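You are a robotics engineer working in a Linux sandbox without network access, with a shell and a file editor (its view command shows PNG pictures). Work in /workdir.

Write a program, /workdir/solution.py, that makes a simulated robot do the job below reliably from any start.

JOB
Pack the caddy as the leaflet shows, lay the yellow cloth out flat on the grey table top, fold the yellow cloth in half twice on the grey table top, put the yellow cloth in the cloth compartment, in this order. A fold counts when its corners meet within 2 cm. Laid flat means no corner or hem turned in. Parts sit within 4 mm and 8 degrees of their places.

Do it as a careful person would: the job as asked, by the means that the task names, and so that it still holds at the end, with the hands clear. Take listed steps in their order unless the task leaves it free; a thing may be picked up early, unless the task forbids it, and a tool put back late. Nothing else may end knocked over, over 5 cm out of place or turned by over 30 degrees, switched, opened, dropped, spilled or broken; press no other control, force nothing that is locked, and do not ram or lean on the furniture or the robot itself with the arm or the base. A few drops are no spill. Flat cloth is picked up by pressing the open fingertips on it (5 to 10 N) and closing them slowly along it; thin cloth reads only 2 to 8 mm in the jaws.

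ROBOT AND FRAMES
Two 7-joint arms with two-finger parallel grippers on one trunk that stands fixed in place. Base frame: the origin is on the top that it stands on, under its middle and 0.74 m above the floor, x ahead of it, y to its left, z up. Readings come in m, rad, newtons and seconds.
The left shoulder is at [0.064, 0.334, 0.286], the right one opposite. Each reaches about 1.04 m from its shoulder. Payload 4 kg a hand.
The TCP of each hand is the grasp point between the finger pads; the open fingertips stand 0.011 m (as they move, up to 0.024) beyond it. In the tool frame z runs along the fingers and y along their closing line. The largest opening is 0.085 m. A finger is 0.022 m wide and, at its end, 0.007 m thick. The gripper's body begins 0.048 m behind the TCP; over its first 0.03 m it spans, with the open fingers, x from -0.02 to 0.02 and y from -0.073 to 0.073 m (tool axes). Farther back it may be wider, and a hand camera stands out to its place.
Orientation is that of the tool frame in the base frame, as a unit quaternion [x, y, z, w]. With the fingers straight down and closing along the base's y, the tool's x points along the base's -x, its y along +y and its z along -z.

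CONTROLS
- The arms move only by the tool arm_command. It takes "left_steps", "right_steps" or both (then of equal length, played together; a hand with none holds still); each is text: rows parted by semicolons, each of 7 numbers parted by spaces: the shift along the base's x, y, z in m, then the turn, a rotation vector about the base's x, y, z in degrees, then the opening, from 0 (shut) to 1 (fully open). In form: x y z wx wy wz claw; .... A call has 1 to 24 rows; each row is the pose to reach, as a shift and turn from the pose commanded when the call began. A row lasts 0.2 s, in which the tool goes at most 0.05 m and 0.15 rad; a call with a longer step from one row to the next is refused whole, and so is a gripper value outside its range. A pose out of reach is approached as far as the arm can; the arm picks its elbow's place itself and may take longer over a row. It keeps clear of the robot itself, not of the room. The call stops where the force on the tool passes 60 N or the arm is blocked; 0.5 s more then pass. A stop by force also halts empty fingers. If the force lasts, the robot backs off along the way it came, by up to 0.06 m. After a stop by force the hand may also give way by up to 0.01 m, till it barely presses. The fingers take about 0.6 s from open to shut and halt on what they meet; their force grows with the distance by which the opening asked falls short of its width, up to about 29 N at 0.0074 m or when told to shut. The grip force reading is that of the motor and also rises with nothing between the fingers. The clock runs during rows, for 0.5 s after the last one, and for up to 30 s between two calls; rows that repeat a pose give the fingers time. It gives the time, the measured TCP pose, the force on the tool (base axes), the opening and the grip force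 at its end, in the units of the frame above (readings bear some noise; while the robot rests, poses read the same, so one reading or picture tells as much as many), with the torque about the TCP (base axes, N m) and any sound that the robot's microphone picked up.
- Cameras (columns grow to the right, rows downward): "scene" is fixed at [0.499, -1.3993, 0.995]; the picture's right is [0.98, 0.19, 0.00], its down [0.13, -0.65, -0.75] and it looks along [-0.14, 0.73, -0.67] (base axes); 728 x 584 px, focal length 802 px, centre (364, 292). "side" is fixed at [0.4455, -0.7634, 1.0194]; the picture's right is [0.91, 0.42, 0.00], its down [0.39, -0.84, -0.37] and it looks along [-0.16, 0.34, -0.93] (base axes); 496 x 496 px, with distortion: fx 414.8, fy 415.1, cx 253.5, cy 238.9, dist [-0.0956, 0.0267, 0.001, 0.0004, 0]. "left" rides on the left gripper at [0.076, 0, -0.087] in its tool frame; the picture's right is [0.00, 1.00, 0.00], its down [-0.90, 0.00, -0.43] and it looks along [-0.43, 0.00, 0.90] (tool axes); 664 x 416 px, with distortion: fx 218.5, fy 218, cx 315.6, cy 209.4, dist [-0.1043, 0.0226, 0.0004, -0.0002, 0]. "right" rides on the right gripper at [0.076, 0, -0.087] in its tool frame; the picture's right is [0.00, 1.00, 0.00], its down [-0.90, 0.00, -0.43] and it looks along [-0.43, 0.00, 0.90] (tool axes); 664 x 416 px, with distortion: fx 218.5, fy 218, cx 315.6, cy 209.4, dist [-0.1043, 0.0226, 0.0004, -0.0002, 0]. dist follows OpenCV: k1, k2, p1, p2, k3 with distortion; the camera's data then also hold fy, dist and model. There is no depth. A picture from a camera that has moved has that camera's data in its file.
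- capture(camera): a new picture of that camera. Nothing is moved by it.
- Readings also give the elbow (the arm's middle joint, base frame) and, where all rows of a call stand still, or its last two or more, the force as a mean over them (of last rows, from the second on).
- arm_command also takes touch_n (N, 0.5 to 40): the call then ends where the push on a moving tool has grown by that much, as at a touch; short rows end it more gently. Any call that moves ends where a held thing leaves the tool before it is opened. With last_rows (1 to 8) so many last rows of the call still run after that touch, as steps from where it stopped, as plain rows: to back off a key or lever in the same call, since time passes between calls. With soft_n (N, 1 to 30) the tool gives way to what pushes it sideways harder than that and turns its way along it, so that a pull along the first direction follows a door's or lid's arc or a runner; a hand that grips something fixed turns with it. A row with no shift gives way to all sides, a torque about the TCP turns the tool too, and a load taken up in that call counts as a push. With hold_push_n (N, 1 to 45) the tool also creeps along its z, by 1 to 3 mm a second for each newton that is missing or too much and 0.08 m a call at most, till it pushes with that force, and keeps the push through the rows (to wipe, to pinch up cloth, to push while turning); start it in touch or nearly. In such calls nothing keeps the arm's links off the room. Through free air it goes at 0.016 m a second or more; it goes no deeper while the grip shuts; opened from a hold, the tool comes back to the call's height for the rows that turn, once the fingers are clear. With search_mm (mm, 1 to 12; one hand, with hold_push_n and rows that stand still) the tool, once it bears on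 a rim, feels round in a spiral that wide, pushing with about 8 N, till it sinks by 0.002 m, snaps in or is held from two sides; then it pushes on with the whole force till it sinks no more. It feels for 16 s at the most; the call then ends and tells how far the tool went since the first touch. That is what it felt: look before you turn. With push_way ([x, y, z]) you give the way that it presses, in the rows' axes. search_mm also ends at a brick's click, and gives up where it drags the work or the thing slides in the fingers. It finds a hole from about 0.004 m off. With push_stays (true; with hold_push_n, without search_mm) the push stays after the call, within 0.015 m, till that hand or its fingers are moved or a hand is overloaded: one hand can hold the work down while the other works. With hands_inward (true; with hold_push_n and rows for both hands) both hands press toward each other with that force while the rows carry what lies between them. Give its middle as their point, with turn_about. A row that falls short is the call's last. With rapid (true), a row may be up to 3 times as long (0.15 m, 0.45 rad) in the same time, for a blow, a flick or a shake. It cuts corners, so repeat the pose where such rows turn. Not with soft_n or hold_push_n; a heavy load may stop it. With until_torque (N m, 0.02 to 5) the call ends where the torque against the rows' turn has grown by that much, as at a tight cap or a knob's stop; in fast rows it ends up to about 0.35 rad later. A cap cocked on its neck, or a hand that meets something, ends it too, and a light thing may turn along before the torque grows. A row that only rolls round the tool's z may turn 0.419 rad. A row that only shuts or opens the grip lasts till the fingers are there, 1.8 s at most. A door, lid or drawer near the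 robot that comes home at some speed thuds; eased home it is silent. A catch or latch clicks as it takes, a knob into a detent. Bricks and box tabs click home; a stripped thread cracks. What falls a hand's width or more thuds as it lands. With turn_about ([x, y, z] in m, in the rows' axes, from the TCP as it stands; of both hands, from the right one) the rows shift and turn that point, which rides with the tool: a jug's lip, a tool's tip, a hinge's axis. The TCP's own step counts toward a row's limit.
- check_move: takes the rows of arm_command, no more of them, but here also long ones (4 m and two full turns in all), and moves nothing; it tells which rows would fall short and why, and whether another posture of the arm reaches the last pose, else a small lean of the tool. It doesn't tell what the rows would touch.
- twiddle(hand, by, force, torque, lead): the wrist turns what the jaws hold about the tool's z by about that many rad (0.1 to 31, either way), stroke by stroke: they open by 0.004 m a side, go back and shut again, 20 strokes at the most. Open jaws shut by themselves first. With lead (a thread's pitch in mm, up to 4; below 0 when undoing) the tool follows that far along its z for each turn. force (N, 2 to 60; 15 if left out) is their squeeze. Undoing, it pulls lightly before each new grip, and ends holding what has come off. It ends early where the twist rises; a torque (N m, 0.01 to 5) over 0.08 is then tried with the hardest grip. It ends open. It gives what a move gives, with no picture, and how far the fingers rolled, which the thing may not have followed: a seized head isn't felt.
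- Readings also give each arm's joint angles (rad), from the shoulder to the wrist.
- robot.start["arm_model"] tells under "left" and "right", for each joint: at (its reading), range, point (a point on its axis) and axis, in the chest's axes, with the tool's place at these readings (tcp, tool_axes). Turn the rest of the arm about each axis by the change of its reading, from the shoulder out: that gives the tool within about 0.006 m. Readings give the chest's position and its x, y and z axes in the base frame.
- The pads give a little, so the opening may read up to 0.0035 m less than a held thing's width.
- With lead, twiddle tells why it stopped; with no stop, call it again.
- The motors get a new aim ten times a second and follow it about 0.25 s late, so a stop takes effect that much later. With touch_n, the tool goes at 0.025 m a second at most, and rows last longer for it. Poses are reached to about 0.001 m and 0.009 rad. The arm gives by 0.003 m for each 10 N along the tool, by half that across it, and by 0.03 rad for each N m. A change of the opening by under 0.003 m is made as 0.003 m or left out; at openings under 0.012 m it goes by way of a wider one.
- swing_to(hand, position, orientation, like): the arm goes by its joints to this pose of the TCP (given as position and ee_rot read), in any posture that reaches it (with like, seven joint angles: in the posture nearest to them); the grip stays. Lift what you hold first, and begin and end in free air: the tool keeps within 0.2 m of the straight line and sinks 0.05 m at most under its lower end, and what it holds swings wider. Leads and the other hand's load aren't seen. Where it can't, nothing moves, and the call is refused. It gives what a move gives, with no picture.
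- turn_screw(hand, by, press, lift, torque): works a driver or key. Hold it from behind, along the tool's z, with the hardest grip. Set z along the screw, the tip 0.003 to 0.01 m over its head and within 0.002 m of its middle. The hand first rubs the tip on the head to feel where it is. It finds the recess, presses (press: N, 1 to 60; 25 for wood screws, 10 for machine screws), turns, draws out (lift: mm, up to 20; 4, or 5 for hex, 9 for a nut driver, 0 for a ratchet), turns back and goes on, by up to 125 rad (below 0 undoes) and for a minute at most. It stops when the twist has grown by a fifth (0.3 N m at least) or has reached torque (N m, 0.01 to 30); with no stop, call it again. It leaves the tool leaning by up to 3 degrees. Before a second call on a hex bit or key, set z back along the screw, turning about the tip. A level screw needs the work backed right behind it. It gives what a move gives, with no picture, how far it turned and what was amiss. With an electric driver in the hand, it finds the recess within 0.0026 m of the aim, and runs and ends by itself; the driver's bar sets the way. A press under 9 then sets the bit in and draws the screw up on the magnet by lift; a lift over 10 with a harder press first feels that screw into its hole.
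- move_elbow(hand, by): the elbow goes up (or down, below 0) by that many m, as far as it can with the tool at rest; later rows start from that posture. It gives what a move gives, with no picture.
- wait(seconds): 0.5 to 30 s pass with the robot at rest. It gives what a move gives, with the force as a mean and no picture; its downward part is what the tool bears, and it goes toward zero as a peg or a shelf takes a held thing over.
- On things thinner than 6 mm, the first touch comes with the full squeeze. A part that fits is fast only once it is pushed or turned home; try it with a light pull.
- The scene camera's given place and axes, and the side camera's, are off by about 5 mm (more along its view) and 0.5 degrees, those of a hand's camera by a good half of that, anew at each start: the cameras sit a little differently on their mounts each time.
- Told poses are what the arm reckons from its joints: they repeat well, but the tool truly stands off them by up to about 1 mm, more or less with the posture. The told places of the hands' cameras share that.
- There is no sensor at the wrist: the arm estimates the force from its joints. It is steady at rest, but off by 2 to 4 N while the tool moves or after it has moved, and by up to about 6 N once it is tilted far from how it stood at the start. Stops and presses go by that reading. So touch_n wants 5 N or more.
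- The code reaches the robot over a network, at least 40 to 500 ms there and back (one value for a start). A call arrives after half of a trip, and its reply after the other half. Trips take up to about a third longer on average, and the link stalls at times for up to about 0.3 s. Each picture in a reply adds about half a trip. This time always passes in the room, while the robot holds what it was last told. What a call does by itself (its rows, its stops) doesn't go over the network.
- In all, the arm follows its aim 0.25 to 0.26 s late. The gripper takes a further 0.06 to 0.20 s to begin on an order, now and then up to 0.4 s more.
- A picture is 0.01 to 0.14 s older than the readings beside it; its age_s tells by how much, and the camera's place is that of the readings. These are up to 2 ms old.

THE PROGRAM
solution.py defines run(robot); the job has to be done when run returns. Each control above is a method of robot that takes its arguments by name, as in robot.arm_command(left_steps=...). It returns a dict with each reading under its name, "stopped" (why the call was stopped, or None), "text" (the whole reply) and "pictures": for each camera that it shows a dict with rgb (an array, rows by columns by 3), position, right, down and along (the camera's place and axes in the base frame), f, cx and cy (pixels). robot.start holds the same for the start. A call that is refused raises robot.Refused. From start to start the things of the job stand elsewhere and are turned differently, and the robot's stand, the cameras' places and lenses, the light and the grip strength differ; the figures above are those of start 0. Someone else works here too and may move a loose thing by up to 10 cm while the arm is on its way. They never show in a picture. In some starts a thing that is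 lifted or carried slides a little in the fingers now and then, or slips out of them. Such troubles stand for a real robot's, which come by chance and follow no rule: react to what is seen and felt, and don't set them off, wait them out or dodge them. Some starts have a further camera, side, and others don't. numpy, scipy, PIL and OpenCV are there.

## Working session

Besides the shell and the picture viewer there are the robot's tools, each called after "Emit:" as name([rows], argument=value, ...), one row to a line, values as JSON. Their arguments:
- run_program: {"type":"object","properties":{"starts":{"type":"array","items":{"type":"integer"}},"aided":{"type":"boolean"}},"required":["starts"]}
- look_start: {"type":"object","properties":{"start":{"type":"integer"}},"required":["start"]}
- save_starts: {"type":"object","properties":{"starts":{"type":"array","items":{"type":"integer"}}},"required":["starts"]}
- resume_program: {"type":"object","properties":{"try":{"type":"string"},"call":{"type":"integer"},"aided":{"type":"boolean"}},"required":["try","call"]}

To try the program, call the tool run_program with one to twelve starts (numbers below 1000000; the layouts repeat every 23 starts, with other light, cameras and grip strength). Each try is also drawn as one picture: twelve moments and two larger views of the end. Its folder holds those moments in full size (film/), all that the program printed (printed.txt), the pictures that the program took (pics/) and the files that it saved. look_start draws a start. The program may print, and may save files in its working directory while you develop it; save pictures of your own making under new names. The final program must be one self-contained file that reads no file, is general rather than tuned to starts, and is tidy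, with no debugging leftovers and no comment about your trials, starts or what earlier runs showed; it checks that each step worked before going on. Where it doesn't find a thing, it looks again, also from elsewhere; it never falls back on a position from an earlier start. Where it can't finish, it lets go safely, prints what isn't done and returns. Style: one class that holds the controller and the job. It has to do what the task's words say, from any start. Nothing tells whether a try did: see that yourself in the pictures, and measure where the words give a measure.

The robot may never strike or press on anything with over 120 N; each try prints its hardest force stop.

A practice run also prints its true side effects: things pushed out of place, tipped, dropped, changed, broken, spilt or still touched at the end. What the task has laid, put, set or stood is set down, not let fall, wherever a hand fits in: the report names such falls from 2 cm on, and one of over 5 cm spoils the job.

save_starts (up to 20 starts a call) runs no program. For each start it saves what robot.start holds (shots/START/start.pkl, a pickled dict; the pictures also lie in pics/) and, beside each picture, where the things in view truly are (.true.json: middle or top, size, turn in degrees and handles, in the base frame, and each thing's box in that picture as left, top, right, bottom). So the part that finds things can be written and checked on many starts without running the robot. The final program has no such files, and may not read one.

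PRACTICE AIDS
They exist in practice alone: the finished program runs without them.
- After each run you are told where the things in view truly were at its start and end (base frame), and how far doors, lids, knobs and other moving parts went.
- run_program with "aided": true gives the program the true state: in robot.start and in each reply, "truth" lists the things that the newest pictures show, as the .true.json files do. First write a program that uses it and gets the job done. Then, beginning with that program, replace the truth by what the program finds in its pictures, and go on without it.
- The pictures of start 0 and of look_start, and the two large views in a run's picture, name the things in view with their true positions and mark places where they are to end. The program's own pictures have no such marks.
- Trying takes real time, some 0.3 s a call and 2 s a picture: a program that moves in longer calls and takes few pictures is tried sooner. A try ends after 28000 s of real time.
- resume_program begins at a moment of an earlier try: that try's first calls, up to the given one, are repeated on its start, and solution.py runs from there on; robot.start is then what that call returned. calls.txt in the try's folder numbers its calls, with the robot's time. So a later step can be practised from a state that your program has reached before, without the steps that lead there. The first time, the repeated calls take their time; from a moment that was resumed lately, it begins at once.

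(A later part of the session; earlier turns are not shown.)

```bash
cd /workdir && cat src/g_cloth.py src/i_fold.py src/z_tail.py
```

```text
    # ---- Seeing the cloth ----

    def see_cloth(self, height=0.34):
        """The cloth's outline on the table, anticlockwise, as points 2 mm apart, and a view of it."""
        self.rise(HANDS, HOVER)
        self.travel({"left": self.home("left")})
        spots = [np.median(self.cloth, 0), BENCH, *(BENCH + 0.25 * circle(5))]
        for _ in range(8):
            spot = spots.pop(0)
            span = np.arange(-0.4, 0.4, 0.001)
            grid = level(np.dstack(np.meshgrid(span, span)) + spot, 0.002)
            yellow = seen = 0
            for view in self.views_round(spot, height):
                yellow = yellow + self.sample(view, self.evidence(view, "yellow"), grid)
                seen = seen + self.sample(view, view["free"], grid)
                mask = cv2.morphologyEx((yellow > 0).astype(np.uint8), cv2.MORPH_OPEN, np.ones((3, 3), np.uint8))
                contour = max(cv2.findContours(mask, cv2.RETR_EXTERNAL, cv2.CHAIN_APPROX_NONE)[0],
                              key=len, default=np.zeros((1, 1, 2), int))[:, 0]
                if len(contour) < 250:
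                    break
                outline = grid[contour[:, 1], contour[:, 0], :2]
                if ndimage.minimum_filter(seen, 13)[contour[:, 1], contour[:, 0]].min() > 0.9:
                    self.cloth = evenly(ndimage.gaussian_filter1d(outline, 1.5, axis=0, mode="wrap"), 0.002)
                    return self.cloth, view
                if np.linalg.norm(outline.mean(0) - spot) > 0.1:
                    spots.insert(0, outline.mean(0))
                    break
            if not spots:
                break
        raise Unfinished("the cloth was not found")

    # ---- Handling cloth ----

    def come_down(self, poses, force):
        """Take one hand or both to poses on the cloth and press the fingertips on it."""
        self.rise(HANDS, HOVER)
        idle = {hand: self.home(hand) for hand in HANDS if hand not in poses}
        if not ((not idle or self.travel(idle))
                and self.travel({hand: raised(pose, HOVER - pose[2]) for hand, pose in poses.items()})):
            return False
        self.move({hand: [raised(pose, 0.015), raised(pose, 0.004)] for hand, pose in poses.items()}, 0.03)
        return self.play({hand: [self.pose(hand)] * 2 for hand in poses}, hold_push_n=force)

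    def pinch(self, poses, slides, force=8):
        """Press open fingertips on the cloth and shut them slowly while the hands slide as given."""
        if not self.come_down(poses, force):
            return False
        count = int((min(pose[6] for pose in poses.values()) - 0.008) / 0.0036)
        paths = {}
        for hand, pose in poses.items():
            openings = np.r_[np.linspace(pose[6], 0.008, count + 1)[1:], 0]
            paths[hand] = np.tile(self.pose(hand), (len(openings), 1))
            paths[hand][:, :2] += np.outer(1 - openings / pose[6], slides[hand])
            paths[hand][:, 2] += tip_reach(openings) - tip_reach(pose[6])
            paths[hand][:, 6] = openings
        self.play(paths, hold_push_n=force)
        self.play({hand: [raised(self.pose(hand), 0.004)] * 2 for hand in poses})
        return self.grips_hold(poses)

    def let_go(self, hands, opening=0.03, slides=None):
        """Open and rise. With slides the fingertips press as they open, which smooths the pleats out."""
        shares = np.r_[0, 0, np.linspace(0, 1, 7)[1:]] if slides else np.array([0.5, 1, 1])
        paths = {}
        for hand in hands:
            paths[hand] = np.tile(self.pose(hand), (len(shares), 1))
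            paths[hand][:, 6] = shares * opening
            if slides:
                paths[hand][:, :2] += np.outer(shares, slides[hand])
        self.play(paths, **({"hold_push_n": 5} if slides else {}))
        self.rise(hands, HOVER)

    def track(self, hand, tips, yaws, opening, pitches):
        """Poses that take the fingertips along a line, pitched about the closing axis where needed."""
        pitches = np.asarray(pitches)
        poses = np.zeros((len(tips), len(pitches), 7))
        poses[..., 3] = yaws[:, None]
        poses[..., 4:6] = heading(yaws).T[:, None] * pitches[:, None]
        poses[:np.size(opening), :, 6] = np.reshape(opening, (-1, 1))
        turn = attitude(poses.reshape(-1, 7)).as_matrix().reshape(*poses.shape[:2], 3, 3)
        poses[..., :3] = tips[:, None] - turn[..., 2] * tip_reach(poses[..., 6:])
        poses[..., 2] += np.abs(np.sin(pitches)) * FINGER_WIDTH / 2
        poses = self.unwound(hand, poses)
        slack = self.slack(hand, poses.reshape(-1, 7)).reshape(poses.shape[:2])
        cost = 20 * np.maximum(0.02 - slack, 0) + 0.05 * np.abs(pitches)
        change = 0.15 * np.abs(pitches[:, None] - pitches) + np.maximum(
            np.abs(pitches[:, None] - pitches) - 0.2, 0)
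        total, came_from = cost[0], []
        for row in cost[1:]:
            came_from.append((total + change).argmin(1))
            total = (total + change).min(1) + row
        chosen = [total.argmin()]
        for links in came_from[::-1]:
            chosen.insert(0, links[chosen[0]])
        picked = np.arange(len(tips)), chosen
        return poses[picked], slack[picked].min(), total.min() / len(tips)

    def plan_hands(self, tips, yaws, openings, flips=(0, np.pi), steady=False):
        """The best poses for hands whose fingertips are to follow lines, with their worth and their margin.

        Each hand may be turned by one of the flips. A steady hand keeps one pitch all the way.
        """
        def worth(choice, margin):
            return min(margin, 0.02) - 0.02 * sum(option[2] for option in choice)

        pitches = np.linspace(-0.6, 0.6, 9)
        options = [[self.track(hand, tips[hand], yaws[hand] + flip, openings[hand], allowed)
                    for flip in flips for allowed in (pitches[:, None] if steady else [pitches])] for hand in tips]
        choices = [(choice, min(option[1] for option in choice)) for choice in itertools.product(*options)]
        best = -np.inf, -np.inf, None
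        for choice, margin in sorted(choices, key=lambda item: -worth(*item)):
            if worth(choice, margin) <= best[0] or best[2] and margin < -0.003:
                break
            paths = {hand: option[0] for hand, option in zip(tips, choice)}
            if len(paths) == 2:
                margin = min(margin, self.apart(paths["left"], paths["right"]).min())
            best = max(best, (worth(choice, margin), margin, paths), key=lambda plan: plan[0])
        return best

    def lay_lines(self, grips, centre, hang, place, turned, forward, drag, lifted):
        """Fingertip lines and yaws that lift cloth by grips and draw it down on the table.

        The grips' middle ends at the place, moving in the direction forward, after they have been
        turned about it. The cloth hangs that far below them, and its hem is swept along the table by the drag.
        """
        held = {hand: grip.point + grip.slide for hand, grip in grips.items()}
        middle = np.mean(list(held.values()), 0)
        top, run_up = max(hang + 0.09, lifted), hang + 0.035 + drag
        halfway = place - forward * run_up / 2
        keys = [] if lifted else [(middle, 0, 0.05), ((middle + centre) / 2, 0, top * 0.55), (centre, 0, top)]
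        keys += [(centre + (halfway - centre) * share, turned * share, top)
                 for share in np.linspace(0, 1, 2 + int(abs(turned) / 0.2))[1:]]
        keys += [(place - forward * back, turned, height) for back, height in (
            (run_up, top), (run_up, hang + 0.03), (hang + 0.015, hang - 0.035), (0.055, 0.03), (0.02, 0.008), (0, 0.003))]
        tips, yaws = {}, {}
        for hand, point in held.items():
            tips[hand] = np.array([[*grips[hand].point, lifted]] + [
                [*placed(np.r_[spot, turn], 0.99 * (point - middle)), height] for spot, turn, height in keys])
            yaws[hand] = angle_of(across(grips[hand].closing)) + np.array([0] + [key[1] for key in keys])
        return tips, yaws

    def plan_lay(self, grips, centre, forward, shape, hang, drags, steady=False, lifted=0.0):
        """Choose hands and a free place on the table for lifting the cloth by grips and laying it down.

        The cloth is lifted over its centre and comes to lie behind the grips; forward is their way
        before they are turned. The shape lists points of the laid cloth, sideways and back from the grips,
        with the room each needs. If the cloth is lifted already, the grips are the left and the right hand's.
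        """
        depth = shape[:, 1].max()
        shifts = np.array(list(itertools.product(np.arange(-0.06, 0.08, 0.01), np.arange(-0.1, 0.09, 0.02))))
        candidates = []
        for angle, drag in itertools.product(np.radians(np.arange(0, 360, 15)), drags):
            ahead = heading(angle)
            turned = (angle - angle_of(forward) + np.pi) % (2 * np.pi) - np.pi
            if lifted and abs(turned) > 0.8:
                continue
            places = BENCH + shifts + ahead * depth / 2
            swept = np.r_[shape, shape[shape[:, 1] == depth] * (1, 1, 0) + (0, drag, 0)]
            outline = places[:, None] + swept[:, :1] * across(ahead) - swept[:, 1:2] * ahead
            room = np.min([self.distance(level(outline, height)) - need
                           for height, need in ((0.0, 0.005), (0.09, swept[:, 2]))], (0, 2))
            worth = (np.minimum(room, 0) + 0.3 * np.clip(room, 0, 0.02) - 0.06 * np.linalg.norm(shifts, axis=1)
                     - 0.002 * abs(turned) - 0.015 * ahead[len(grips) - 1] ** 2 + 0.25 * drag)
            candidates += [(worth[k], places[k], ahead, turned, drag) for k in np.argsort(-worth)[:9:4]]
        best = {"worth": -np.inf, "margin": -np.inf}
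        for worth, place, ahead, turned, drag in sorted(candidates, key=lambda item: -item[0])[:60]:
            if worth + 0.017 < best["worth"]:
                break
            for hands in [HANDS] if lifted else itertools.permutations(HANDS, len(grips)):
                shared = dict(zip(hands, grips))
                tips, yaws = self.lay_lines(shared, centre, hang, place, turned, ahead, drag, lifted)
                if len(hands) == 2 and min(tips["left"][:, 1] - tips["right"][:, 1]) < -0.06:
                    continue
                score, margin, paths = self.plan_hands(
                    tips, yaws, {hand: grip.opening for hand, grip in shared.items()},
                    (0,) if lifted else (0, np.pi), steady)
                if worth + score > best["worth"]:
                    best = {"worth": worth + score, "paths": paths, "grips": shared, "margin": margin,
                            "drag": drag, "place": place, "forward": ahead, "turned": turned}
        if best["margin"] < -0.003:
            return None
        hovering = {hand: raised(path[0], HOVER - path[0][2]) for hand, path in best["paths"].items()}
        return best if lifted or self.route({hand: self.home(hand) for hand in HANDS}, hovering) else None

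    def follow(self, plan, part, step):
        """Follow some of a plan's poses. A call ends early where the cloth leaves a hand; the rest still follows."""
        paths = {hand: path[part] for hand, path in plan["paths"].items()}
        if not self.move(paths, step):
            self.move({hand: path[-1] for hand, path in paths.items()}, step)

    def grips_hold(self, hands):
        return all(self.width(hand) > 0.0006 for hand in hands)

    def lift(self, plan):
        """Pinch the cloth as a plan has it and raise it. Tells whether the pinch took hold."""
        if not self.pinch({hand: path[0] for hand, path in plan["paths"].items()},
                          {hand: grip.slide for hand, grip in plan["grips"].items()}):
            self.let_go(list(plan["paths"]), 0.04)
            return False
        self.follow(plan, slice(1, -6), 0.03)
        return True

    def lay(self, plan, spread=False):
        """Draw lifted cloth down on a plan's place and let go. Tells whether the grips held."""
        self.follow(plan, slice(-6, -5), 0.03)
        self.follow(plan, slice(-5, None), 0.022)
        held = self.grips_hold(plan["paths"])
        self.cloth = (plan["place"] - plan["forward"] * 0.14)[None]
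        slides = {hand: -placed(np.r_[0, 0, plan["turned"]], grip.slide) for hand, grip in plan["grips"].items()}
        self.let_go(list(plan["paths"]), 0.04, slides if spread and held else None)
        return held

    def plan_spread(self, point, way):
        """A hand, its pose and its final opening for smoothing the cloth from a point in about a direction; or None."""
        for opening, turn in itertools.product((OPEN, 0.06), (0, 0.35, -0.35, 0.7, -0.7)):
            ahead = heading(angle_of(way) + turn)
            start = point + 0.04 * (way - ahead)
            tips = level(start + np.outer((0, opening / 2), ahead), 0)
            _, margin, paths = max((self.plan_hands(
                {hand: tips}, {hand: np.full(2, angle_of(across(ahead)))}, {hand: (0, opening)}, steady=True)
                for hand in HANDS), key=lambda plan: plan[0])
            if margin > 0.002:
                (hand, path), = paths.items()
                return hand, path[0], ahead, opening
        return None

    def spread(self, hand, pose, way, opening):
        """Hold the cloth down with one fingertip while the other opens along it and smooths it."""
        pose[4:6] -= 0.02 * way
        if not self.come_down({hand: pose}, 6):
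            return
        openings = np.linspace(0, opening, 2 + int(opening / 0.008))
        path = np.tile(self.pose(hand), (len(openings), 1))
        path[:, :2] += np.outer(openings / 2, way)
        path[:, :3] -= np.outer(tip_reach(openings) - tip_reach(0), attitude(pose).apply(UP))
        path[:, 6] = openings
        self.play({hand: path}, hold_push_n=6)
        self.rise([hand], HOVER)

    # ---- Folding and stowing ----

    def plan_fold(self, outline, opening, inset, longer):
        """A plan to lift the cloth by the line across the middle of its long sides and to lay it down doubled.

        The forward half ends underneath and goes round the outside of the bend, so it is made longer.
        A corner that curls is best put there.
        """
        frame = frame_of(outline)
        gaps = np.array([np.linalg.norm(nearest(outline, point) - point) for point in frame])
        plans = []
        for turn in range(4):
            (a, b, c, d), curls = np.roll(frame, turn, 0), np.roll(gaps, turn)
            length, width = np.linalg.norm(b + c - a - d) / 2, np.linalg.norm(c + d - a - b) / 2
            if length < 0.2:
                continue
            forward, line = unit(b + c - a - d), unit(c + d - a - b)
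            grips = [Grip(end / 2 + sign * inset * line - longer * forward, across(line), opening, np.zeros(2))
                     for end, sign in ((a + b, 1), (c + d, -1))]
            shape = np.array([(side * width / 4, back, 0.05 if abs(side) == 2 else 0.01)
                              for side in range(-2, 3) for back in (-0.02, 0.05, 0.12)])
            plan = self.plan_lay(grips, frame.mean(0), forward, shape, (length - opening) / 2, self.FOLD_DRAGS, width < 0.2)
            if plan:
                plans.append((plan["worth"] + max(curls[1:3]) - max(curls[[0, 3]]), plan))
        return max(plans, key=lambda item: item[0], default=(0, None))[1]

    def fold(self, outline, size, *settings):
        """Fold the cloth in half. Gives its new outline if that has the size wanted, else None."""
        plan = self.plan_fold(outline, *settings)
        if plan is None or not self.lift(plan):
            return None
        self.lay(plan)
        self.crease = plan["forward"]
        outline, _ = self.see_cloth()
        return outline

    def stow(self, outline):
        """Carry the folded cloth to its compartment."""
        frame = frame_of(outline)
        sides = [unit(side) for side in frame + np.roll(frame, 1, 0) - 2 * frame.mean(0)]
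        crease = max(sides, key=lambda side: side @ self.crease)
        offset = self.STOW_OFFSET * crease
        opening = self.STOW_OPENING
        closing = across(crease) if self.STOW_ALONG else crease
        bay = placed(self.caddy, BAY_MIDDLE)
        plans = []
        for quarter in range(4):
            turned = (self.caddy[2] - angle_of(crease) + quarter * np.pi / 2 + np.pi) % (2 * np.pi) - np.pi
            start, end = frame.mean(0) + offset, placed(np.r_[bay, turned], offset)
            back = placed(np.r_[0, 0, turned], offset) * self.STOW_BACK
            keys = [(start, 0, 0), (start, 0, 0.04), (start - offset, 0, 0.12), (start - offset, 0, 0.24)]
            keys += [(start - offset + (end - back - start + offset) * share, turned * share, 0.24) for share in np.linspace(0, 1, 9)[1:]]
            keys += [(end - back, turned, 0.12), (end - back * 0.4, turned, 0.045), (end, turned, CADDY_FLOOR + 0.008)]
            tips = np.array([[*spot, height] for spot, _, height in keys])
            yaws = angle_of(across(closing)) + np.array([key[1] for key in keys])
            plans.append(self.plan_hands({"right": tips}, {"right": yaws}, {"right": opening}))
        _, margin, paths = max(plans, key=lambda plan: plan[0])
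        plan = {"paths": paths}
        self.stow_margin = margin
        if not self.pinch({"right": paths["right"][0]}, {"right": np.zeros(2)}):
            return self.let_go(["right"])
        self.follow(plan, slice(1, -3), 0.025)
        self.follow(plan, slice(-3, None), 0.02)
        self.cloth = bay[None]
        self.let_go(["right"], opening, {"right": np.zeros(2)})


def run(robot):
    Job(robot).run()
```

```bash
cd /workdir && cat src/h_flat.py solution.py; cat lab.py
```

```text
    # ---- Laying the cloth flat ----

    def tip_grip(self, corner):
        """A grip across a corner of any shape."""
        inward = heading(angle_of(corner.edges[0]) + corner.angle / 2)
        return Grip(corner.point + 0.022 * inward, across(inward), 0.04, np.zeros(2))

    def corner_grip(self, corner, other):
        """A grip on a corner that, where it can, pleats the edge toward another corner and turns nothing in."""
        which = np.argmax(corner.edges @ (other.point - corner.point))
        edge = corner.edges[which]
        if abs(corner.angle - np.pi / 2) > 0.4 or edge @ unit(other.point - corner.point) < 0.9:
            return self.tip_grip(corner)
        inward = across(edge) * (1 - 2 * which)
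        return Grip(corner.point + 0.025 * edge + 0.012 * inward, edge, 0.036, 0.018 * edge)

    def hanging_shape(self, span):
        """The outline that the cloth is laid down in from grips so far apart, with the room each point needs."""
        if span == 0:
            return np.array([(0, 0, 0.06), (0.07, 0.2, 0.01), (-0.07, 0.2, 0.01), (0.07, 0.3, 0.01),
                             (-0.07, 0.3, 0.01), (0, 0.39, 0.06)])
        if span > 0.31:
            return np.array([(0.2, 0, 0.05), (-0.2, 0, 0.05), (0, 0, 0.01), (0.1, 0.1, 0.01),
                             (-0.1, 0.1, 0.01), (0, 0.2, 0.06)])
        return np.array([(side * CLOTH_SIDE / 4, back * (CLOTH_SIDE - 0.01) / 4, 0.05 if abs(side) == 2 and back % 4 == 0 else 0.01)
                         for side in range(-2, 3) for back in range(5)])

    def plan_airing(self, corners, centre, turn_over=False):
        """A plan to lift the cloth by one corner or two and to lay it down again, or None."""
        if len(corners) == 1:
            grip = self.tip_grip(corners[0])
            outward = across(grip.closing)
            return self.plan_lay([grip], grip.point - 0.1 * outward, outward, self.hanging_shape(0), 0.34, [0])
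        grips = [self.corner_grip(*pair) for pair in (corners, corners[::-1])]
        line = grips[1].point - grips[0].point
        side = across(unit(line))
        aside = (centre - grips[0].point) @ side
        shape = self.hanging_shape(np.linalg.norm(line))
        ways = [(centre, np.sign(aside) * (side if turn_over else -side))]
        if abs(aside) < 0.04:
            ways = [(centre - aside * side, way) for way in (side, -side)]
        plans = [self.plan_lay(grips, *way, shape, shape[:, 1].max() - 0.05, DRAGS) for way in ways]
        return max(filter(None, plans), key=lambda plan: plan["worth"], default=None)

    def stretch(self, plan):
        """Draw the hands apart till the cloth between them is taut, and plan anew how to lay it down."""
        poses = {hand: self.pose(hand) for hand in HANDS}
        line = (tip_of(poses["left"]) - tip_of(poses["right"]))[:2]
        ways = {hand: np.r_[sign * unit(line), np.zeros(5)] for hand, sign in zip(HANDS, (1, -1))}
        steps = np.arange(0.002, max(0.38 - np.linalg.norm(line), 0.006) / 2, 0.002)
        paths = {hand: poses[hand] + np.outer(steps, ways[hand]) for hand in HANDS}
        count = max(np.r_[np.minimum(*(self.slack(hand, paths[hand]) for hand in HANDS)) > 0, False].argmin(), 1)
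        self.play({hand: path[:count] for hand, path in paths.items()}, touch_n=6)
        self.move({hand: self.pose(hand) - 0.004 * ways[hand] for hand in HANDS})
        tips = np.array([tip_of(self.pose(hand)) for hand in HANDS])
        slides = [placed(np.r_[0, 0, plan["turned"]], plan["grips"][hand].slide) for hand in HANDS]
        grips = [Grip(tip[:2] - slide, -across(heading(self.pose(hand)[3])), 0.0, slide)
                 for hand, tip, slide in zip(HANDS, tips, slides)]
        forward = across(unit(line)) * np.sign(across(line) @ plan["forward"])
        shape = self.hanging_shape(np.linalg.norm(tips[0] - tips[1]))
        return self.plan_lay(grips, tips[:, :2].mean(0), forward, shape, shape[:, 1].max() - 0.05, DRAGS,
                             lifted=tips[:, 2].mean()) or plan

    def air(self, plan, smooth=True):
        """Lift the cloth, stretch it if both hands hold it, and lay it down."""
        if not self.lift(plan):
            return
        if len(plan["paths"]) == 2 and self.grips_hold(HANDS):
            taut = self.stretch(plan)
            if taut is not plan:
                self.follow(taut, slice(1, -6), 0.03)
            plan = taut
        self.released = np.array([tip_of(path[-1])[:2] for path in plan["paths"].values()])
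        self.lay(plan, smooth)

    def rate_corner(self, view, outline, corner):
        """The log of the chance that a corner of the outline is one of the cloth's own, lying alone.

        Such a corner is smooth, stands out from the heap and casts no shadow on the table.
        """
        span = np.arange(-0.06, 0.0601, 0.001)
        offsets = np.dstack(np.meshgrid(span, span))
        reach = np.linalg.norm(offsets, axis=2)
        light = np.log(self.sample(view, view["rgb"][..., :2].sum(2, np.float32), level(corner.point + offsets, 0.002)) + 5)
        cloth = cv2.fillPoly(np.zeros(reach.shape, np.uint8), [np.int32(1000 * (outline - corner.point) + 60.5)], 1)
        inside, outside = ndimage.distance_transform_edt(cloth) > 3.5, ndimage.distance_transform_edt(1 - cloth)
        rim, table = (outside > 3) & (outside < 7) & (reach < 0.03), (outside > 18) & (outside < 28) & (reach < 0.05)
        shadow = np.median(light[table]) - np.median(light[rim])
        smooth = ndimage.gaussian_filter(light * inside, 2) / (ndimage.gaussian_filter(inside * 1.0, 2) + 1e-6)
        rough = np.log(np.hypot(*np.gradient(smooth))[inside & (reach < 0.05)].mean() + 0.001) + 4.4
        odds = (0.6 - 13 * np.clip(shadow, 0, 0.3) - 1.6 * rough + 3 * np.clip(np.pi / 2 - corner.angle, -0.3, 0.3)
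                + 12 * (min(np.linalg.norm(corner.point - middle_of(outline)), 0.18) - 0.13) + 10 * (min(*corner.lengths, 0.1) - 0.03))
        return -np.logaddexp(0, -np.nan_to_num(odds, nan=-3)) - 0.1 * rough

    def beside(self, outline, corner, way):
        """A spot on the outline a little way from a corner, as a corner to grip."""
        index = np.linalg.norm(outline - corner.point, axis=1).argmin() + 30 * way
        behind, point, ahead = outline[(index + np.array([-10, 0, 10])) % len(outline)]
        edges = np.array([unit(ahead - point), unit(behind - point)])
        return Corner(point, edges, np.zeros(2), (angle_of(edges[1]) - angle_of(edges[0])) % (2 * np.pi))

    def choices(self, view, outline, stuck):
        """The corners to lift the cloth by, one or two at a time, with the most promising first."""
        share = area_of(outline) / CLOTH_SIDE ** 2
        rated = [(self.rate_corner(view, outline, corner), corner) for corner in corners_of(outline)]
        options = [(rate - 1 - (len(self.released) == 1) - 20 * max(share - 0.45, 0) + 5 * stuck, [corner]) for rate, corner in rated]
        for (rate, corner), (other_rate, other) in itertools.combinations(sorted(rated, key=lambda item: -item[0]), 2):
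            line = other.point - corner.point
            length = np.linalg.norm(line)
            worth = rate + other_rate
            again = [np.linalg.norm(self.released - end.point, axis=1).min(initial=1) < 0.06 for end in (corner, other)]
            worth -= 0.15 * sum(again) + (1.5 if share < 0.6 else 0.6) * (all(again) and len(self.released) == 2)
            if length > 0.32:
                options += [(worth - 0.7 - 20 * max(share - 0.5, 0), [corner, self.beside(outline, other, way)]) for way in (1, -1)]
            elif length > 0.12:
                sides = (outline - corner.point) @ across(unit(line))
                bulge = min(sides.max(), -sides.min())
                options.append((worth + 1.5 * np.exp(-((length - CLOTH_SIDE) / 0.035) ** 2 - (bulge / 0.03) ** 2), [corner, other]))
        return [option[1] for option in sorted(options, key=lambda option: self.dice.normal(0, 0.1) - option[0])]

    def flaws(self, outline):
        """Where an outline falls short of the flat cloth's, worst first; None if it is far from square."""
        if area_of(outline) < 0.86 * CLOTH_SIDE ** 2 or sides_of(frame_of(outline)).min() < 0.245:
            return None
        square, loop = square_near(frame_of(outline)), outline.astype(np.float32)
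        flaws = []
        for corner, after in zip(square, np.roll(square, -1, 0)):
            for spots, way in (([corner], unit(corner - square.mean(0))),
                               (corner + np.outer(np.linspace(0.25, 0.75, 9), after - corner), unit(across(corner - after)))):
                depths = [-cv2.pointPolygonTest(loop, tuple(spot), True) for spot in spots]
                flaws.append(Flaw(max(depths), spots[np.argmax(depths)], way))
        return sorted(flaws, key=lambda flaw: -flaw.depth)

    def smooth_out(self, flaws, tried):
        """Spread the cloth toward the worst flaw that is still worth a try. Tells whether there was one."""
        for flaw in flaws:
            before = [earlier.depth for earlier in tried if earlier.way @ flaw.way > 0.9]
            if flaw.depth < 0.007 or len(tried) > 6 or before and (
                    len(before) > 2 or flaw.depth < FLAT_WITHIN or flaw.depth > before[-1] - 0.002):
                continue
            plan = self.plan_spread(flaw.spot - flaw.way * min(2 * flaw.depth + 0.022, 0.075), flaw.way)
            if plan:
                tried.append(flaw)
                self.spread(*plan)
                return True
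        return False

    def plan_turning_over(self, outline):
        """If a corner is cut off, a plan that lays the cloth on its other face, where the flap can be reached."""
        frame = frame_of(outline)
        gaps = np.array([np.linalg.norm(nearest(outline, point) - point) for point in frame])

        def corner(index, other):
            edges = np.array([unit(frame[(index + step) % 4] - frame[index]) for step in (1, -1)])
            past_flap = max(1.4 * gaps[index] - 0.005, 0) * unit(frame[other] - frame[index])
            return Corner(frame[index] + past_flap, edges, np.zeros(2), np.pi / 2)

        worst = gaps.argmax()
        for other in sorted(((worst + 1) % 4, (worst - 1) % 4), key=lambda index: -gaps[index]):
            plan = gaps[worst] > 0.011 and self.plan_airing([corner(worst, other), corner(other, worst)], frame.mean(0), True)
            if plan:
                return plan
        return None

    def flatten(self):
        """Air and smooth the cloth till it lies flat. Gives its outline."""
        shares, tried = [], []
        for count in range(70):
            outline, view = self.see_cloth()
            flaws = self.flaws(outline)
            if flaws:
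                if self.smooth_out(flaws, tried):
                    continue
                if flaws[0].depth < FLAT_WITHIN + 0.0002 * max(count - 30, 0):
                    return outline
                plan = self.plan_turning_over(outline) if tried else None
                if plan:
                    tried = []
                    self.air(plan, smooth=False)
                    continue
            shares.append(area_of(outline) / CLOTH_SIDE ** 2)
            stuck = len(shares) > 2 and shares[-1] < 0.6 and max(shares[-2:]) < shares[-3] + 0.05
            shares, tried = [] if stuck else shares, []
            plans = (self.plan_airing(corners, middle_of(outline)) for corners in self.choices(view, outline, stuck))
            plan = next(filter(None, plans), None)
            if plan:
                self.air(plan)
        raise Unfinished("the cloth could not be laid flat")
import sys; sys.path.insert(0,'/workdir')
from lab import *
class D(Dev):
    n=0
    def see_cloth(s,*a,**k):
        s.tag=f'S{s.n}'; o,v=Dev.see_cloth(s,*a,**k); s.shots[-1]['outline']=o; s.tag=''; s.shot=s.shots[-1]
        f=s.flaws(o); print(f"|{s.n}:{area_of(o)/.285**2*100:.0f}"+(f"g{f[0].depth*1000:.0f}" if f else ''),end=''); s.n+=1
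        return o,v
    def spread(s,*a): print('s',end=''); Dev.spread(s,*a)
    def air(s,plan,smooth=True):
        s.shot['grips']=list(plan['grips'].values()); print('F' if not smooth else 'aA'[len(plan['grips'])-1],end=''); Dev.air(s,plan,smooth)
    def lay(s,plan,*a):
        if s.folding: s.tag='hang'; s.robot.capture(camera='scene'); s.tag=''
        r=Dev.lay(s,plan,*a)
        if not r: print('!',end='')
        return r
    folding=False
def gaps(d,tag):
    c=d.truth['yellow cloth']; C=np.array(c['own_corners']); f=getattr(d,'crease',np.array([1,0])); L=np.c_[C[:,:2]@f,C[:,:2]@across(f),C[:,2]]; L[:,:2]-=L[:,:2].mean(0)
    print(f"\n{tag} [{d.robot.n}]",np.round(L*1000).astype(int).tolist(),c['lies_open'],end=' ')
def job(d):
    k=my_start(); d.survey()
    try:
        for name in PARTS: d.pack_part(name)
    except Unfinished as e: print(e)
    print(f"packed {d.state['time']:.0f}s",list(d.fallen),end=''); o=d.flatten(); gaps(d,'flat'); d.folding=True
    d.FOLD_DRAGS=(.04,)
    o=d.fold(o,0,.034,.012,.002); gaps(d,'f1'); print(np.round(sides_of(frame_of(o))*1000),end='')
    w=(.06,.045,.075)[k%3]
    o=d.fold(o,0,w,.014,.004); gaps(d,f'f2 w{w}'); print(np.round(sides_of(frame_of(o))*1000),end='')
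    d.STOW_OFFSET,d.STOW_OPENING,d.STOW_ALONG,d.STOW_BACK=[(0,.085,1,0),(.03,.06,1,.5),(.055,.05,1,.7),(0,.06,0,0)][k%4]
    d.stow(o); o,v=d.see_cloth(); gaps(d,f'stow{k%4} m{d.stow_margin:.3f}'); print(np.round(d.in_caddy(frame_of(o).mean(0))-BAY_MIDDLE,3))
def run(robot): main(robot,job,D)
"""cloth experiments"""
from aid import *
def next_exp():
    import os
    q=open('/workdir/queue.txt').read().split()
    open('/workdir/queue.txt','w').write(' '.join(q[1:])); print('EXP',q[0]); return q[0]
def corners(d,tag,cam='scene'):
    d.tag=tag; r=d.robot.capture(camera=cam); d.tag=''
    c=d.truth['yellow cloth']; C=np.array(c['own_corners'])
    print(tag,np.round(C*1000).astype(int).tolist(),c['lies_open'],'w',[round(d.width(h)*1000,1) for h in HANDS]); return C
def spec(point,closing,w,slide=(0,0),lean=(0,0),flip=False,roll=0):
    """point: where the fingers' middle starts"""
    yaw=angle_of(closing)-np.pi/2+np.pi*flip
    p=tip_pose([*point,0],yaw,np.array(lean)+np.array(closing)*roll,w)
    return p,np.array(slide,float)
def gather(d,specs,force=7,step=0.0036,tag=None,travel=True):
    poses={h:d.unwound(h,s[0]) for h,s in specs.items()}
    if travel:
        assert d.travel({h:raised(p,.07) for h,p in poses.items()}),'travel'
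    d.move({h:raised(p,.003) for h,p in poses.items()})
    n=max(int((p[6]-.008)/step) for p in poses.values()); paths={}
    for h,p in poses.items():
        ws=np.r_[p[6],p[6],np.linspace(p[6],.008,n+1)[1:],0]; q=np.tile(d.pose(h),(len(ws),1)); q[:,6]=ws
        q[:,:2]+=np.outer(1-ws/p[6],specs[h][1]); q[:,2]+=tip_reach(ws)-tip_reach(p[6]); paths[h]=q
    d.play({h:q[:2] for h,q in paths.items()},hold_push_n=force)
    for h,q in paths.items(): q[:,2]+=d.pose(h)[2]-q[0,2]
    d.play({h:q[2:] for h,q in paths.items()},hold_push_n=force)
    print('shut',[round(d.width(h)*1000,1) for h in specs],end=' ')
    d.play({h:[raised(d.pose(h),.002)]*2 for h in specs})
    print([round(d.width(h)*1000,1) for h in specs])
def follow(d,base,keys,fwd,step=0.022):
    return d.move({h:np.array([p+[*(fwd*a),z,0,0,0,0] for a,z in keys]) for h,p in base.items()},step)
def look_at(d,c,tag,z=.22,yaw=0):
    d.rise(HANDS,.15)
    d.travel({'left':d.home('left'),'right':d.viewpoint('right',c,z,yaw)}); return corners(d,tag,'right')
def spread(C):
    D=np.linalg.norm(C[:,None,:2]-C[None,:,:2],axis=2); print('max corner gap',round(D.max()*1000))
def see(d,tag):
    d.tag=tag; o,v=d.see_cloth(); d.tag=''; d.shots[-1]['outline']=o
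    print(f"{tag} a{area_of(o)/.285**2:.2f}",end=' ')
    return o,v
def sweep(d,plan,keys,step=.022,rapid=False):
    """keys: back,height,tilt (left hand higher)"""
    tips={}; yaws={}; now={h:tip_of(d.pose(h)) for h in HANDS}; mid=(now['left']+now['right'])/2; f=plan['forward']
    half=np.linalg.norm(now['left']-now['right'])/2; side=across(f)*np.sign(across(f)@(now['left']-mid)[:2])
    for h,sg in zip(HANDS,(1,-1)):
        tips[h]=np.array([now[h]]+[[*(plan['place']-f*b+sg*side*np.sqrt(half**2-t*t/4)),z+sg*t/2] for b,z,t in keys]); yaws[h]=np.full(len(keys)+1,d.pose(h)[3])
    sc,m,p=d.plan_hands(tips,yaws,dict.fromkeys(HANDS,0),0,(0,))
    if m<0: print('margin',round(m,3),end=' ')
    p={h:q[1:] for h,q in p.items()}
    return d.move(p,step,**({'rapid':True} if rapid else {}))
def finish(d,plan):
    d.cloth=(plan["place"]-plan["forward"]*0.14)[None]
    d.let_go(HANDS,.04,{h:-placed(np.r_[0,0,plan["turned"]],g.slide) for h,g in plan["grips"].items()})
def hoist(d,plan):
    d.pinch({h:p[0] for h,p in plan["paths"].items()},{h:g.slide for h,g in plan["grips"].items()})
    d.follow(plan,slice(1,-6),.03); plan=d.stretch(plan); d.follow(plan,slice(1,-6),.03); return plan
```

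```bash
cd /workdir && cat src/f_pack.py
```

```text
    # ---- Looking round ----

    def lookouts(self):
        """Pictures of the table from one place after another."""
        table = np.array([0, 0, WALL[0] - np.pi / 2])
        for along, toward, facing in LOOKOUTS:
            pose = self.viewpoint("right", placed(table, (along, toward)), LOOK_HEIGHT, table[2] + np.radians(facing))
            if self.travel({"right": pose}):
                yield self.look()

    def views_round(self, spot, height):
        """Pictures of a spot from one side after another."""
        for turn in (225, 135, 45, 315, 180, 90):
            poses = [self.viewpoint("right", spot, height + lift, np.radians(turn)) for lift in (0, 0.03, 0.06, 0.1)]
            pose = next((pose for pose in poses if self.margin({"right": pose[None]}) > 0.02), None)
            if pose is not None and self.travel({"right": pose}):
                yield self.look()

    def survey(self):
        """Find the caddy, the leaflet and the parts, and learn how the right camera sits."""
        self.rise(HANDS, LOOK_HEIGHT)
        self.travel({hand: self.home(hand) for hand in HANDS})
        views = []
        for view in self.lookouts():
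            views.append(view)
            if self.caddy is None:
                self.caddy = self.find_caddy(view)
            if self.caddy is not None and len(views) > 1 and self.find_leaflet(views):
                break
        else:
            raise Unfinished("the caddy and the leaflet were not found")
        for view in views[::-1]:
            self.note_parts(view)
        self.cloth = np.concatenate([self.cloth_spots(view) for view in views])
        close = []
        for view in self.views_round(placed(self.caddy, (0.095, 0)), 0.14):
            close.append(view)
            if len(close) >= 4 and self.calibrate(close):
                return
        if not self.calibrate(close):
            raise Unfinished("the caddy's holes could not be made out")

    def cloth_spots(self, view):
        """Spots on the table that a picture shows the cloth on."""
        mask = cv2.erode((self.evidence(view, "yellow") > 0.5).astype(np.uint8), np.ones((5, 5), np.uint8))
        pixels = np.argwhere(mask[::4, ::4])[:, ::-1] * 4
        return self.cast(view, pixels, 0.005) if len(pixels) else np.zeros((0, 2))

    def follow_caddy(self, view):
        frame = self.find_caddy(view)
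        if frame is not None and np.linalg.norm(frame[:2] - self.caddy[:2]) > 0.008:
            self.caddy = frame

    def search_fallen(self, name, spot):
        """Look round a spot for a part that has fallen. Tells whether it was found."""
        for _ in range(3):
            views = list(itertools.islice(self.views_round(spot, 0.17), 3))
            if len(views) < 2:
                return False
            self.follow_caddy(views[-1])
            sighting = self.find_fallen(views, name, spot)
            if sighting is None:
                return False
            self.parts[name] = sighting[:2]
            if np.linalg.norm(sighting.foot[:2] - spot) < 0.09:
                break
            spot = sighting.foot[:2]
        foot, axis = self.parts[name]
        if abs(axis[2]) > 0.975:
            plumb = UP * np.sign(axis[2])
            self.parts[name] = foot + (axis - plumb) * PARTS[name].height / 2, plumb
        self.fallen[name] = foot[:2]
        return True

    def search_part(self, name):
        """Look for a part where it was, then all over the table. Tells whether it was found."""
        pose = self.pose("right")
        pose[[2, 6]] = max(pose[2], 0.2), OPEN
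        self.move({"right": pose})
        if name not in self.fallen:
            for view in itertools.chain([self.look()], self.lookouts()):
                self.follow_caddy(view)
                if name in self.note_parts(view):
                    return True
            self.fallen[name] = pose[:2]
        spots = [self.fallen[name] + 0.2 * way for way in np.r_[[(0, 0)], circle(6)]]
        return any(self.search_fallen(name, spot) for spot in spots if self.on_table(spot))

    # ---- Packing ----

    def grip_pose(self, name, stance, yaw, pitch, opening):
        """The pose in which the right hand takes hold of a part with a given foot and axis."""
        part = PARTS[name]
        foot, axis = stance
        lying = abs(axis[2]) < 0.5
        depth = min(part.radius - 0.003, 0.012) if lying else 0.004
        along = part.tips + 0.004 if axis[2] > -0.5 else min(part.height - part.tips, 0.012)
        point = foot + axis * along - depth * (UP + level(heading(yaw), 0) * np.tan(pitch))
        if lying:
            point[:2] += heading(yaw) * np.sin(pitch) * np.tan(abs(pitch)) * FINGER_WIDTH / 2
        pose = tip_pose(point, yaw, heading(yaw) * pitch, part.width)
        pose[6] = opening
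        return self.unwound("right", pose)

    def best_pose(self, poses, skip, needed=-0.008):
        """Of poses for the right hand the one with the most room, also on the way down to it, or None."""
        slack = np.min([self.slack("right", raised(poses, lift), skip) for lift in (0, 0.05, 0.11)], 0)
        worth = (np.minimum(slack, 0.012) + 0.1 * np.minimum(slack, 0.04)
                 - 0.012 * np.linalg.norm(poses[:, 4:6], axis=1)
                 - 0.0004 * np.abs(poses[:, 3] - self.pose("right")[3]))
        return poses[worth.argmax()] if slack[worth.argmax()] > needed else None

    def plan_grip(self, name, stance, to_right=False, blind=()):
        """A pose to take a part in, or None. To right a fallen part, the hand leans toward its top."""
        axis = stance[1]
        tilt = np.arccos(np.clip(axis[2], -1, 1))
        pitches = np.linspace(-0.9, 0.9, 19)
        if to_right:
            pitches = pitches[np.abs(tilt - pitches - np.pi / 2 * (tilt > 1.85)) < 0.93]
        elif tilt < 0.9:
            pitches = pitches[np.abs(pitches) < 0.65]
        ways = [(angle_of(axis) + turn, np.cos(turn) * pitch) for turn in (0, np.pi) for pitch in pitches]
        if np.sin(tilt) < 0.2:
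            ways = [(yaw + turn, pitch) for yaw, pitch in ways for turn in np.radians(np.arange(0, 180, 10))]
            ways = [way for way in ways if all(np.cos(way[0] - yaw) < 0.9 for yaw in blind)]
        opening = 2 * PARTS[name].radius + (0.012 if name in self.fallen else 0.02)
        poses = np.array([self.grip_pose(name, stance, *way, opening) for way in ways])
        return self.best_pose(poses, [name], 0.002 if to_right else -0.016 if name in self.fallen else -0.008)

    def approach(self, name):
        """Bring the open fingers round a part, following it if it is moved. Gives the pose, or None."""
        part = PARTS[name]
        blind = []
        for _ in range(5):
            if name not in self.parts and not self.search_part(name):
                return None
            foot, axis = self.parts[name]
            grip = self.plan_grip(name, (foot, axis), to_right=True) if axis[2] < 0.97 else None
            if grip is None:
                grip = self.plan_grip(name, (foot, axis), blind=blind)
            if grip is None:
                del self.parts[name]
                return None
            above = raised(grip, max(0.05, part.height - part.tips + 0.012 + part.radius * np.hypot(*grip[4:6])))
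            self.rise(["right"], 0.15)
            if not (self.travel({"right": raised(above, max(0.15 - above[2], 0))}) and self.move({"right": above})):
                return None
            for lift, limit in ((above[2] - grip[2], 0.008), (0, 0.005)):
                if lift or name not in self.fallen:
                    if name not in self.note_parts(self.look()):
                        blind.append(grip[3])
                        del self.parts[name]
                        break
                if np.linalg.norm(self.parts[name][0] - foot) > limit:
                    break
                swing = np.cross(axis, self.parts[name][1])[2]
                foot, axis = self.parts[name]
                grip = self.grip_pose(name, (foot, axis), grip[3] + swing, grip[4:6] @ heading(grip[3]), grip[6])
                if lift == 0:
                    return grip if self.move({"right": grip}) else None
                self.move({"right": raised(grip, lift)})
                if not self.move({"right": grip}, 0.005, touch_n=10):
                    if name in self.fallen and self.pose("right")[2] - grip[2] < 0.008:
                        return raised(self.pose("right"), 0.002)
                    del self.parts[name]
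                    break
            self.move({"right": raised(self.pose("right"), above[2] - grip[2])}, 0.02)
        return None

    def in_hand(self, hold):
        """Where a held part's foot and axis now are; a hold has them in the tool's axes."""
        pose = self.pose("right")
        return pose[:3] + attitude(pose).apply(hold[0]), attitude(pose).apply(hold[1])

    def holds(self):
        return self.width("right") > 0.015

    def take(self, name):
        """Pick a part up and lift it over the others. Gives the hold, or None."""
        pose = self.approach(name)
        if pose is None:
            return None
        pose[6] = 0
        self.move({"right": pose})
        if not PARTS[name].width - 0.011 < self.width("right") < 2 * PARTS[name].radius + 0.004:
            self.release(name, 0.02)
            del self.parts[name]
            return None
        pose = self.pose("right")
        foot, axis = self.parts.pop(name)
        hold = attitude(pose).inv().apply([foot - pose[:3], axis]) * (1, 0, 1)
        self.held = name
        if self.move({"right": [raised(pose, 0.02), raised(pose, 0.115 - min(foot[2], foot[2] + axis[2] * PARTS[name].height))]}, 0.02) and self.holds():
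            return hold
        return self.lose()

    def lose(self):
        """Note that the held part has left the fingers."""
        if self.holds():
            raise Unfinished(f"the arm was stopped with the {self.held} in its fingers")
        self.fallen[self.held] = self.pose("right")[:2]
        self.held = None
        self.state = self.robot.wait(seconds=1)

    def release(self, name, gap=0.008):
        pose = self.pose("right")
        pose[6] = min(max(self.width("right"), PARTS[name].width) + gap, OPEN)
        self.held = None
        self.move({"right": pose})
        self.move({"right": raised(pose, 0.1)}, 0.025)

    def placing_poses(self, hold, foot, axis=UP):
        """Poses that give the held part a foot and an axis, with the fingers just open."""
        yaws = np.radians(np.arange(0, 360, 10)) if abs(axis[2]) > 0.5 else angle_of(axis) + np.array([0, np.pi])
        pitches = np.arctan2(hold[1][0], -hold[1][2]) + np.arctan2(axis[:2] @ heading(yaws), axis[2])
        pitches = (pitches + np.pi) % (2 * np.pi) - np.pi
        poses = np.array([[0, 0, 0, yaw, *heading(yaw) * pitch, PARTS[self.held].width + 0.008]
                          for yaw, pitch in zip(yaws, pitches)])
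        poses[:, :3] = foot - attitude(poses).apply(hold[0])
        return np.array([self.unwound("right", pose) for pose in poses])[np.abs(pitches) < 1]

    def slid(self, view, hold):
        """The hold as it is after the part may have slid down in the fingers."""
        foot, axis = self.in_hand(hold)
        fit = self.refit_part(view, self.held, foot - axis * 0.003, axis, axis[None])
        drop = (foot - fit.foot) @ axis
        return hold - np.outer((np.clip(drop, 0, 0.025) * (fit.share > 0.4), 0), hold[1])

    def set_on_table(self, hold):
        """Stand the held part on a free spot, or else lay it so that it can be stood up next."""
        name, here = self.held, self.pose("right")[:2]
        spots = [here + step * way for step in np.arange(0, 0.3, 0.04) for way in circle(12)]
        spots = [spot for spot in [*spots, placed(self.caddy, BAY_MIDDLE)] if self.distance(level(spot, 0.01)) > 0.06
                 and np.linalg.norm(self.cloth - spot, axis=1).min(initial=1) > 0.07
                 and 0.27 < np.linalg.norm(spot - self.shoulder["right"][:2]) < 0.66
                 and spot @ heading(WALL[0]) > TABLE_FRONT + 0.08]
        stances = [(level(spot, self.support(spot)), UP) for spot in spots]
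        stances += [(level(spot, self.support(spot) + PARTS[name].radius) - axis * PARTS[name].height / 2, axis)
                    for spot in spots for axis in level(circle(8), 0)]
        stances += [(level(spot, self.support(spot) + PARTS[name].height), -UP) for spot in spots]
        for foot, axis in stances:
            poses = self.placing_poses(hold, foot, axis)
            pose = self.best_pose(poses, [], 0.004) if len(poses) else None
            if pose is None or axis[2] < 0.5 and self.plan_grip(name, (foot, axis), to_right=True) is None:
                continue
            pose[6] = 0
            if not (self.travel({"right": raised(pose, 0.13)}) and self.move({"right": raised(pose, 0.03)}, 0.025)):
                return self.lose()
            self.move({"right": raised(pose, -0.012)}, 0.003, touch_n=6)
            self.parts[name] = foot, axis
            self.fallen[name] = foot[:2]
            if axis[2] > 0.5 and not self.support(foot[:2]):
                del self.fallen[name]
            return self.release(name, 0.016)
        raise Unfinished(f"there is no free spot for the {name}")

    def insert(self, hold):
        """Carry the held part to its hole and seat it. Tells whether it went in."""
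        name = self.held
        for _ in range(3):
            pose = self.best_pose(self.placing_poses(hold, self.seat(name)), ["caddy"])
            if pose is None:
                return False
            pose[6] = 0
            behind = raised(pose, 0.11)
            behind[:2] -= heading(pose[3]) * 0.04
            if not (self.travel({"right": behind}) and self.holds()):
                return False
            view = self.look()
            hold = self.slid(view, hold)
            before = self.seat(name)
            held = [(name, *self.in_hand(hold))]
            frame = self.gauge_caddy(view, held)[0]
            if frame is None:
                frame = self.find_caddy(view, held)
                if frame is None or np.linalg.norm(self.seat(name, frame) - before) < 0.004:
                    frame = self.caddy
            self.caddy = frame
            if np.linalg.norm(self.seat(name) - before) > 0.012:
                continue
            pose[:3] = self.seat(name) - attitude(pose).apply(hold[0])
            if not (self.move({"right": [raised(pose, 0.105), raised(pose, 0.035)]}, 0.025) and self.holds()):
                return False
            self.move({"right": raised(pose, -0.006)}, 0.003, touch_n=6)
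            if self.pose("right")[2] - pose[2] > 0.011:
                self.play({"right": [self.pose("right")] * 2}, hold_push_n=9, search_mm=4, push_way=[0, 0, -1])
            if self.pose("right")[2] - pose[2] < 0.011:
                return self.holds()
            self.move({"right": raised(self.pose("right"), 0.09)}, 0.02)
        return False

    def seated(self, name, view):
        """Whether a picture shows a part down in its hole."""
        others = [thing for thing in self.parts_over_caddy(()) if thing[0] != name
                  and np.linalg.norm(thing[1] - view["origin"]) < np.linalg.norm(self.seat(name) - view["origin"])]
        fit = self.refit_part(view, name, self.seat(name), UP, LEVEL_WAYS, others=others)
        return fit.share > 0.3 and np.linalg.norm(fit.foot - self.seat(name)) < 0.006

    def pack_part(self, name):
        for _ in range(8):
            hold = self.take(name)
            if hold is None:
                continue
            if self.in_hand(hold)[1][2] > 0.99 and self.insert(hold):
                self.release(name)
                self.packed.append(name)
                view = self.look()
                frame = self.gauge_caddy(view)[0]
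                self.caddy = self.caddy if frame is None else frame
                if self.seated(name, view):
                    return
                self.packed.remove(name)
                self.fallen[name] = self.seat(name)[:2]
            elif self.holds():
                self.set_on_table(hold)
            else:
                self.lose()
        raise Unfinished(f"the {name} could not be packed")
```

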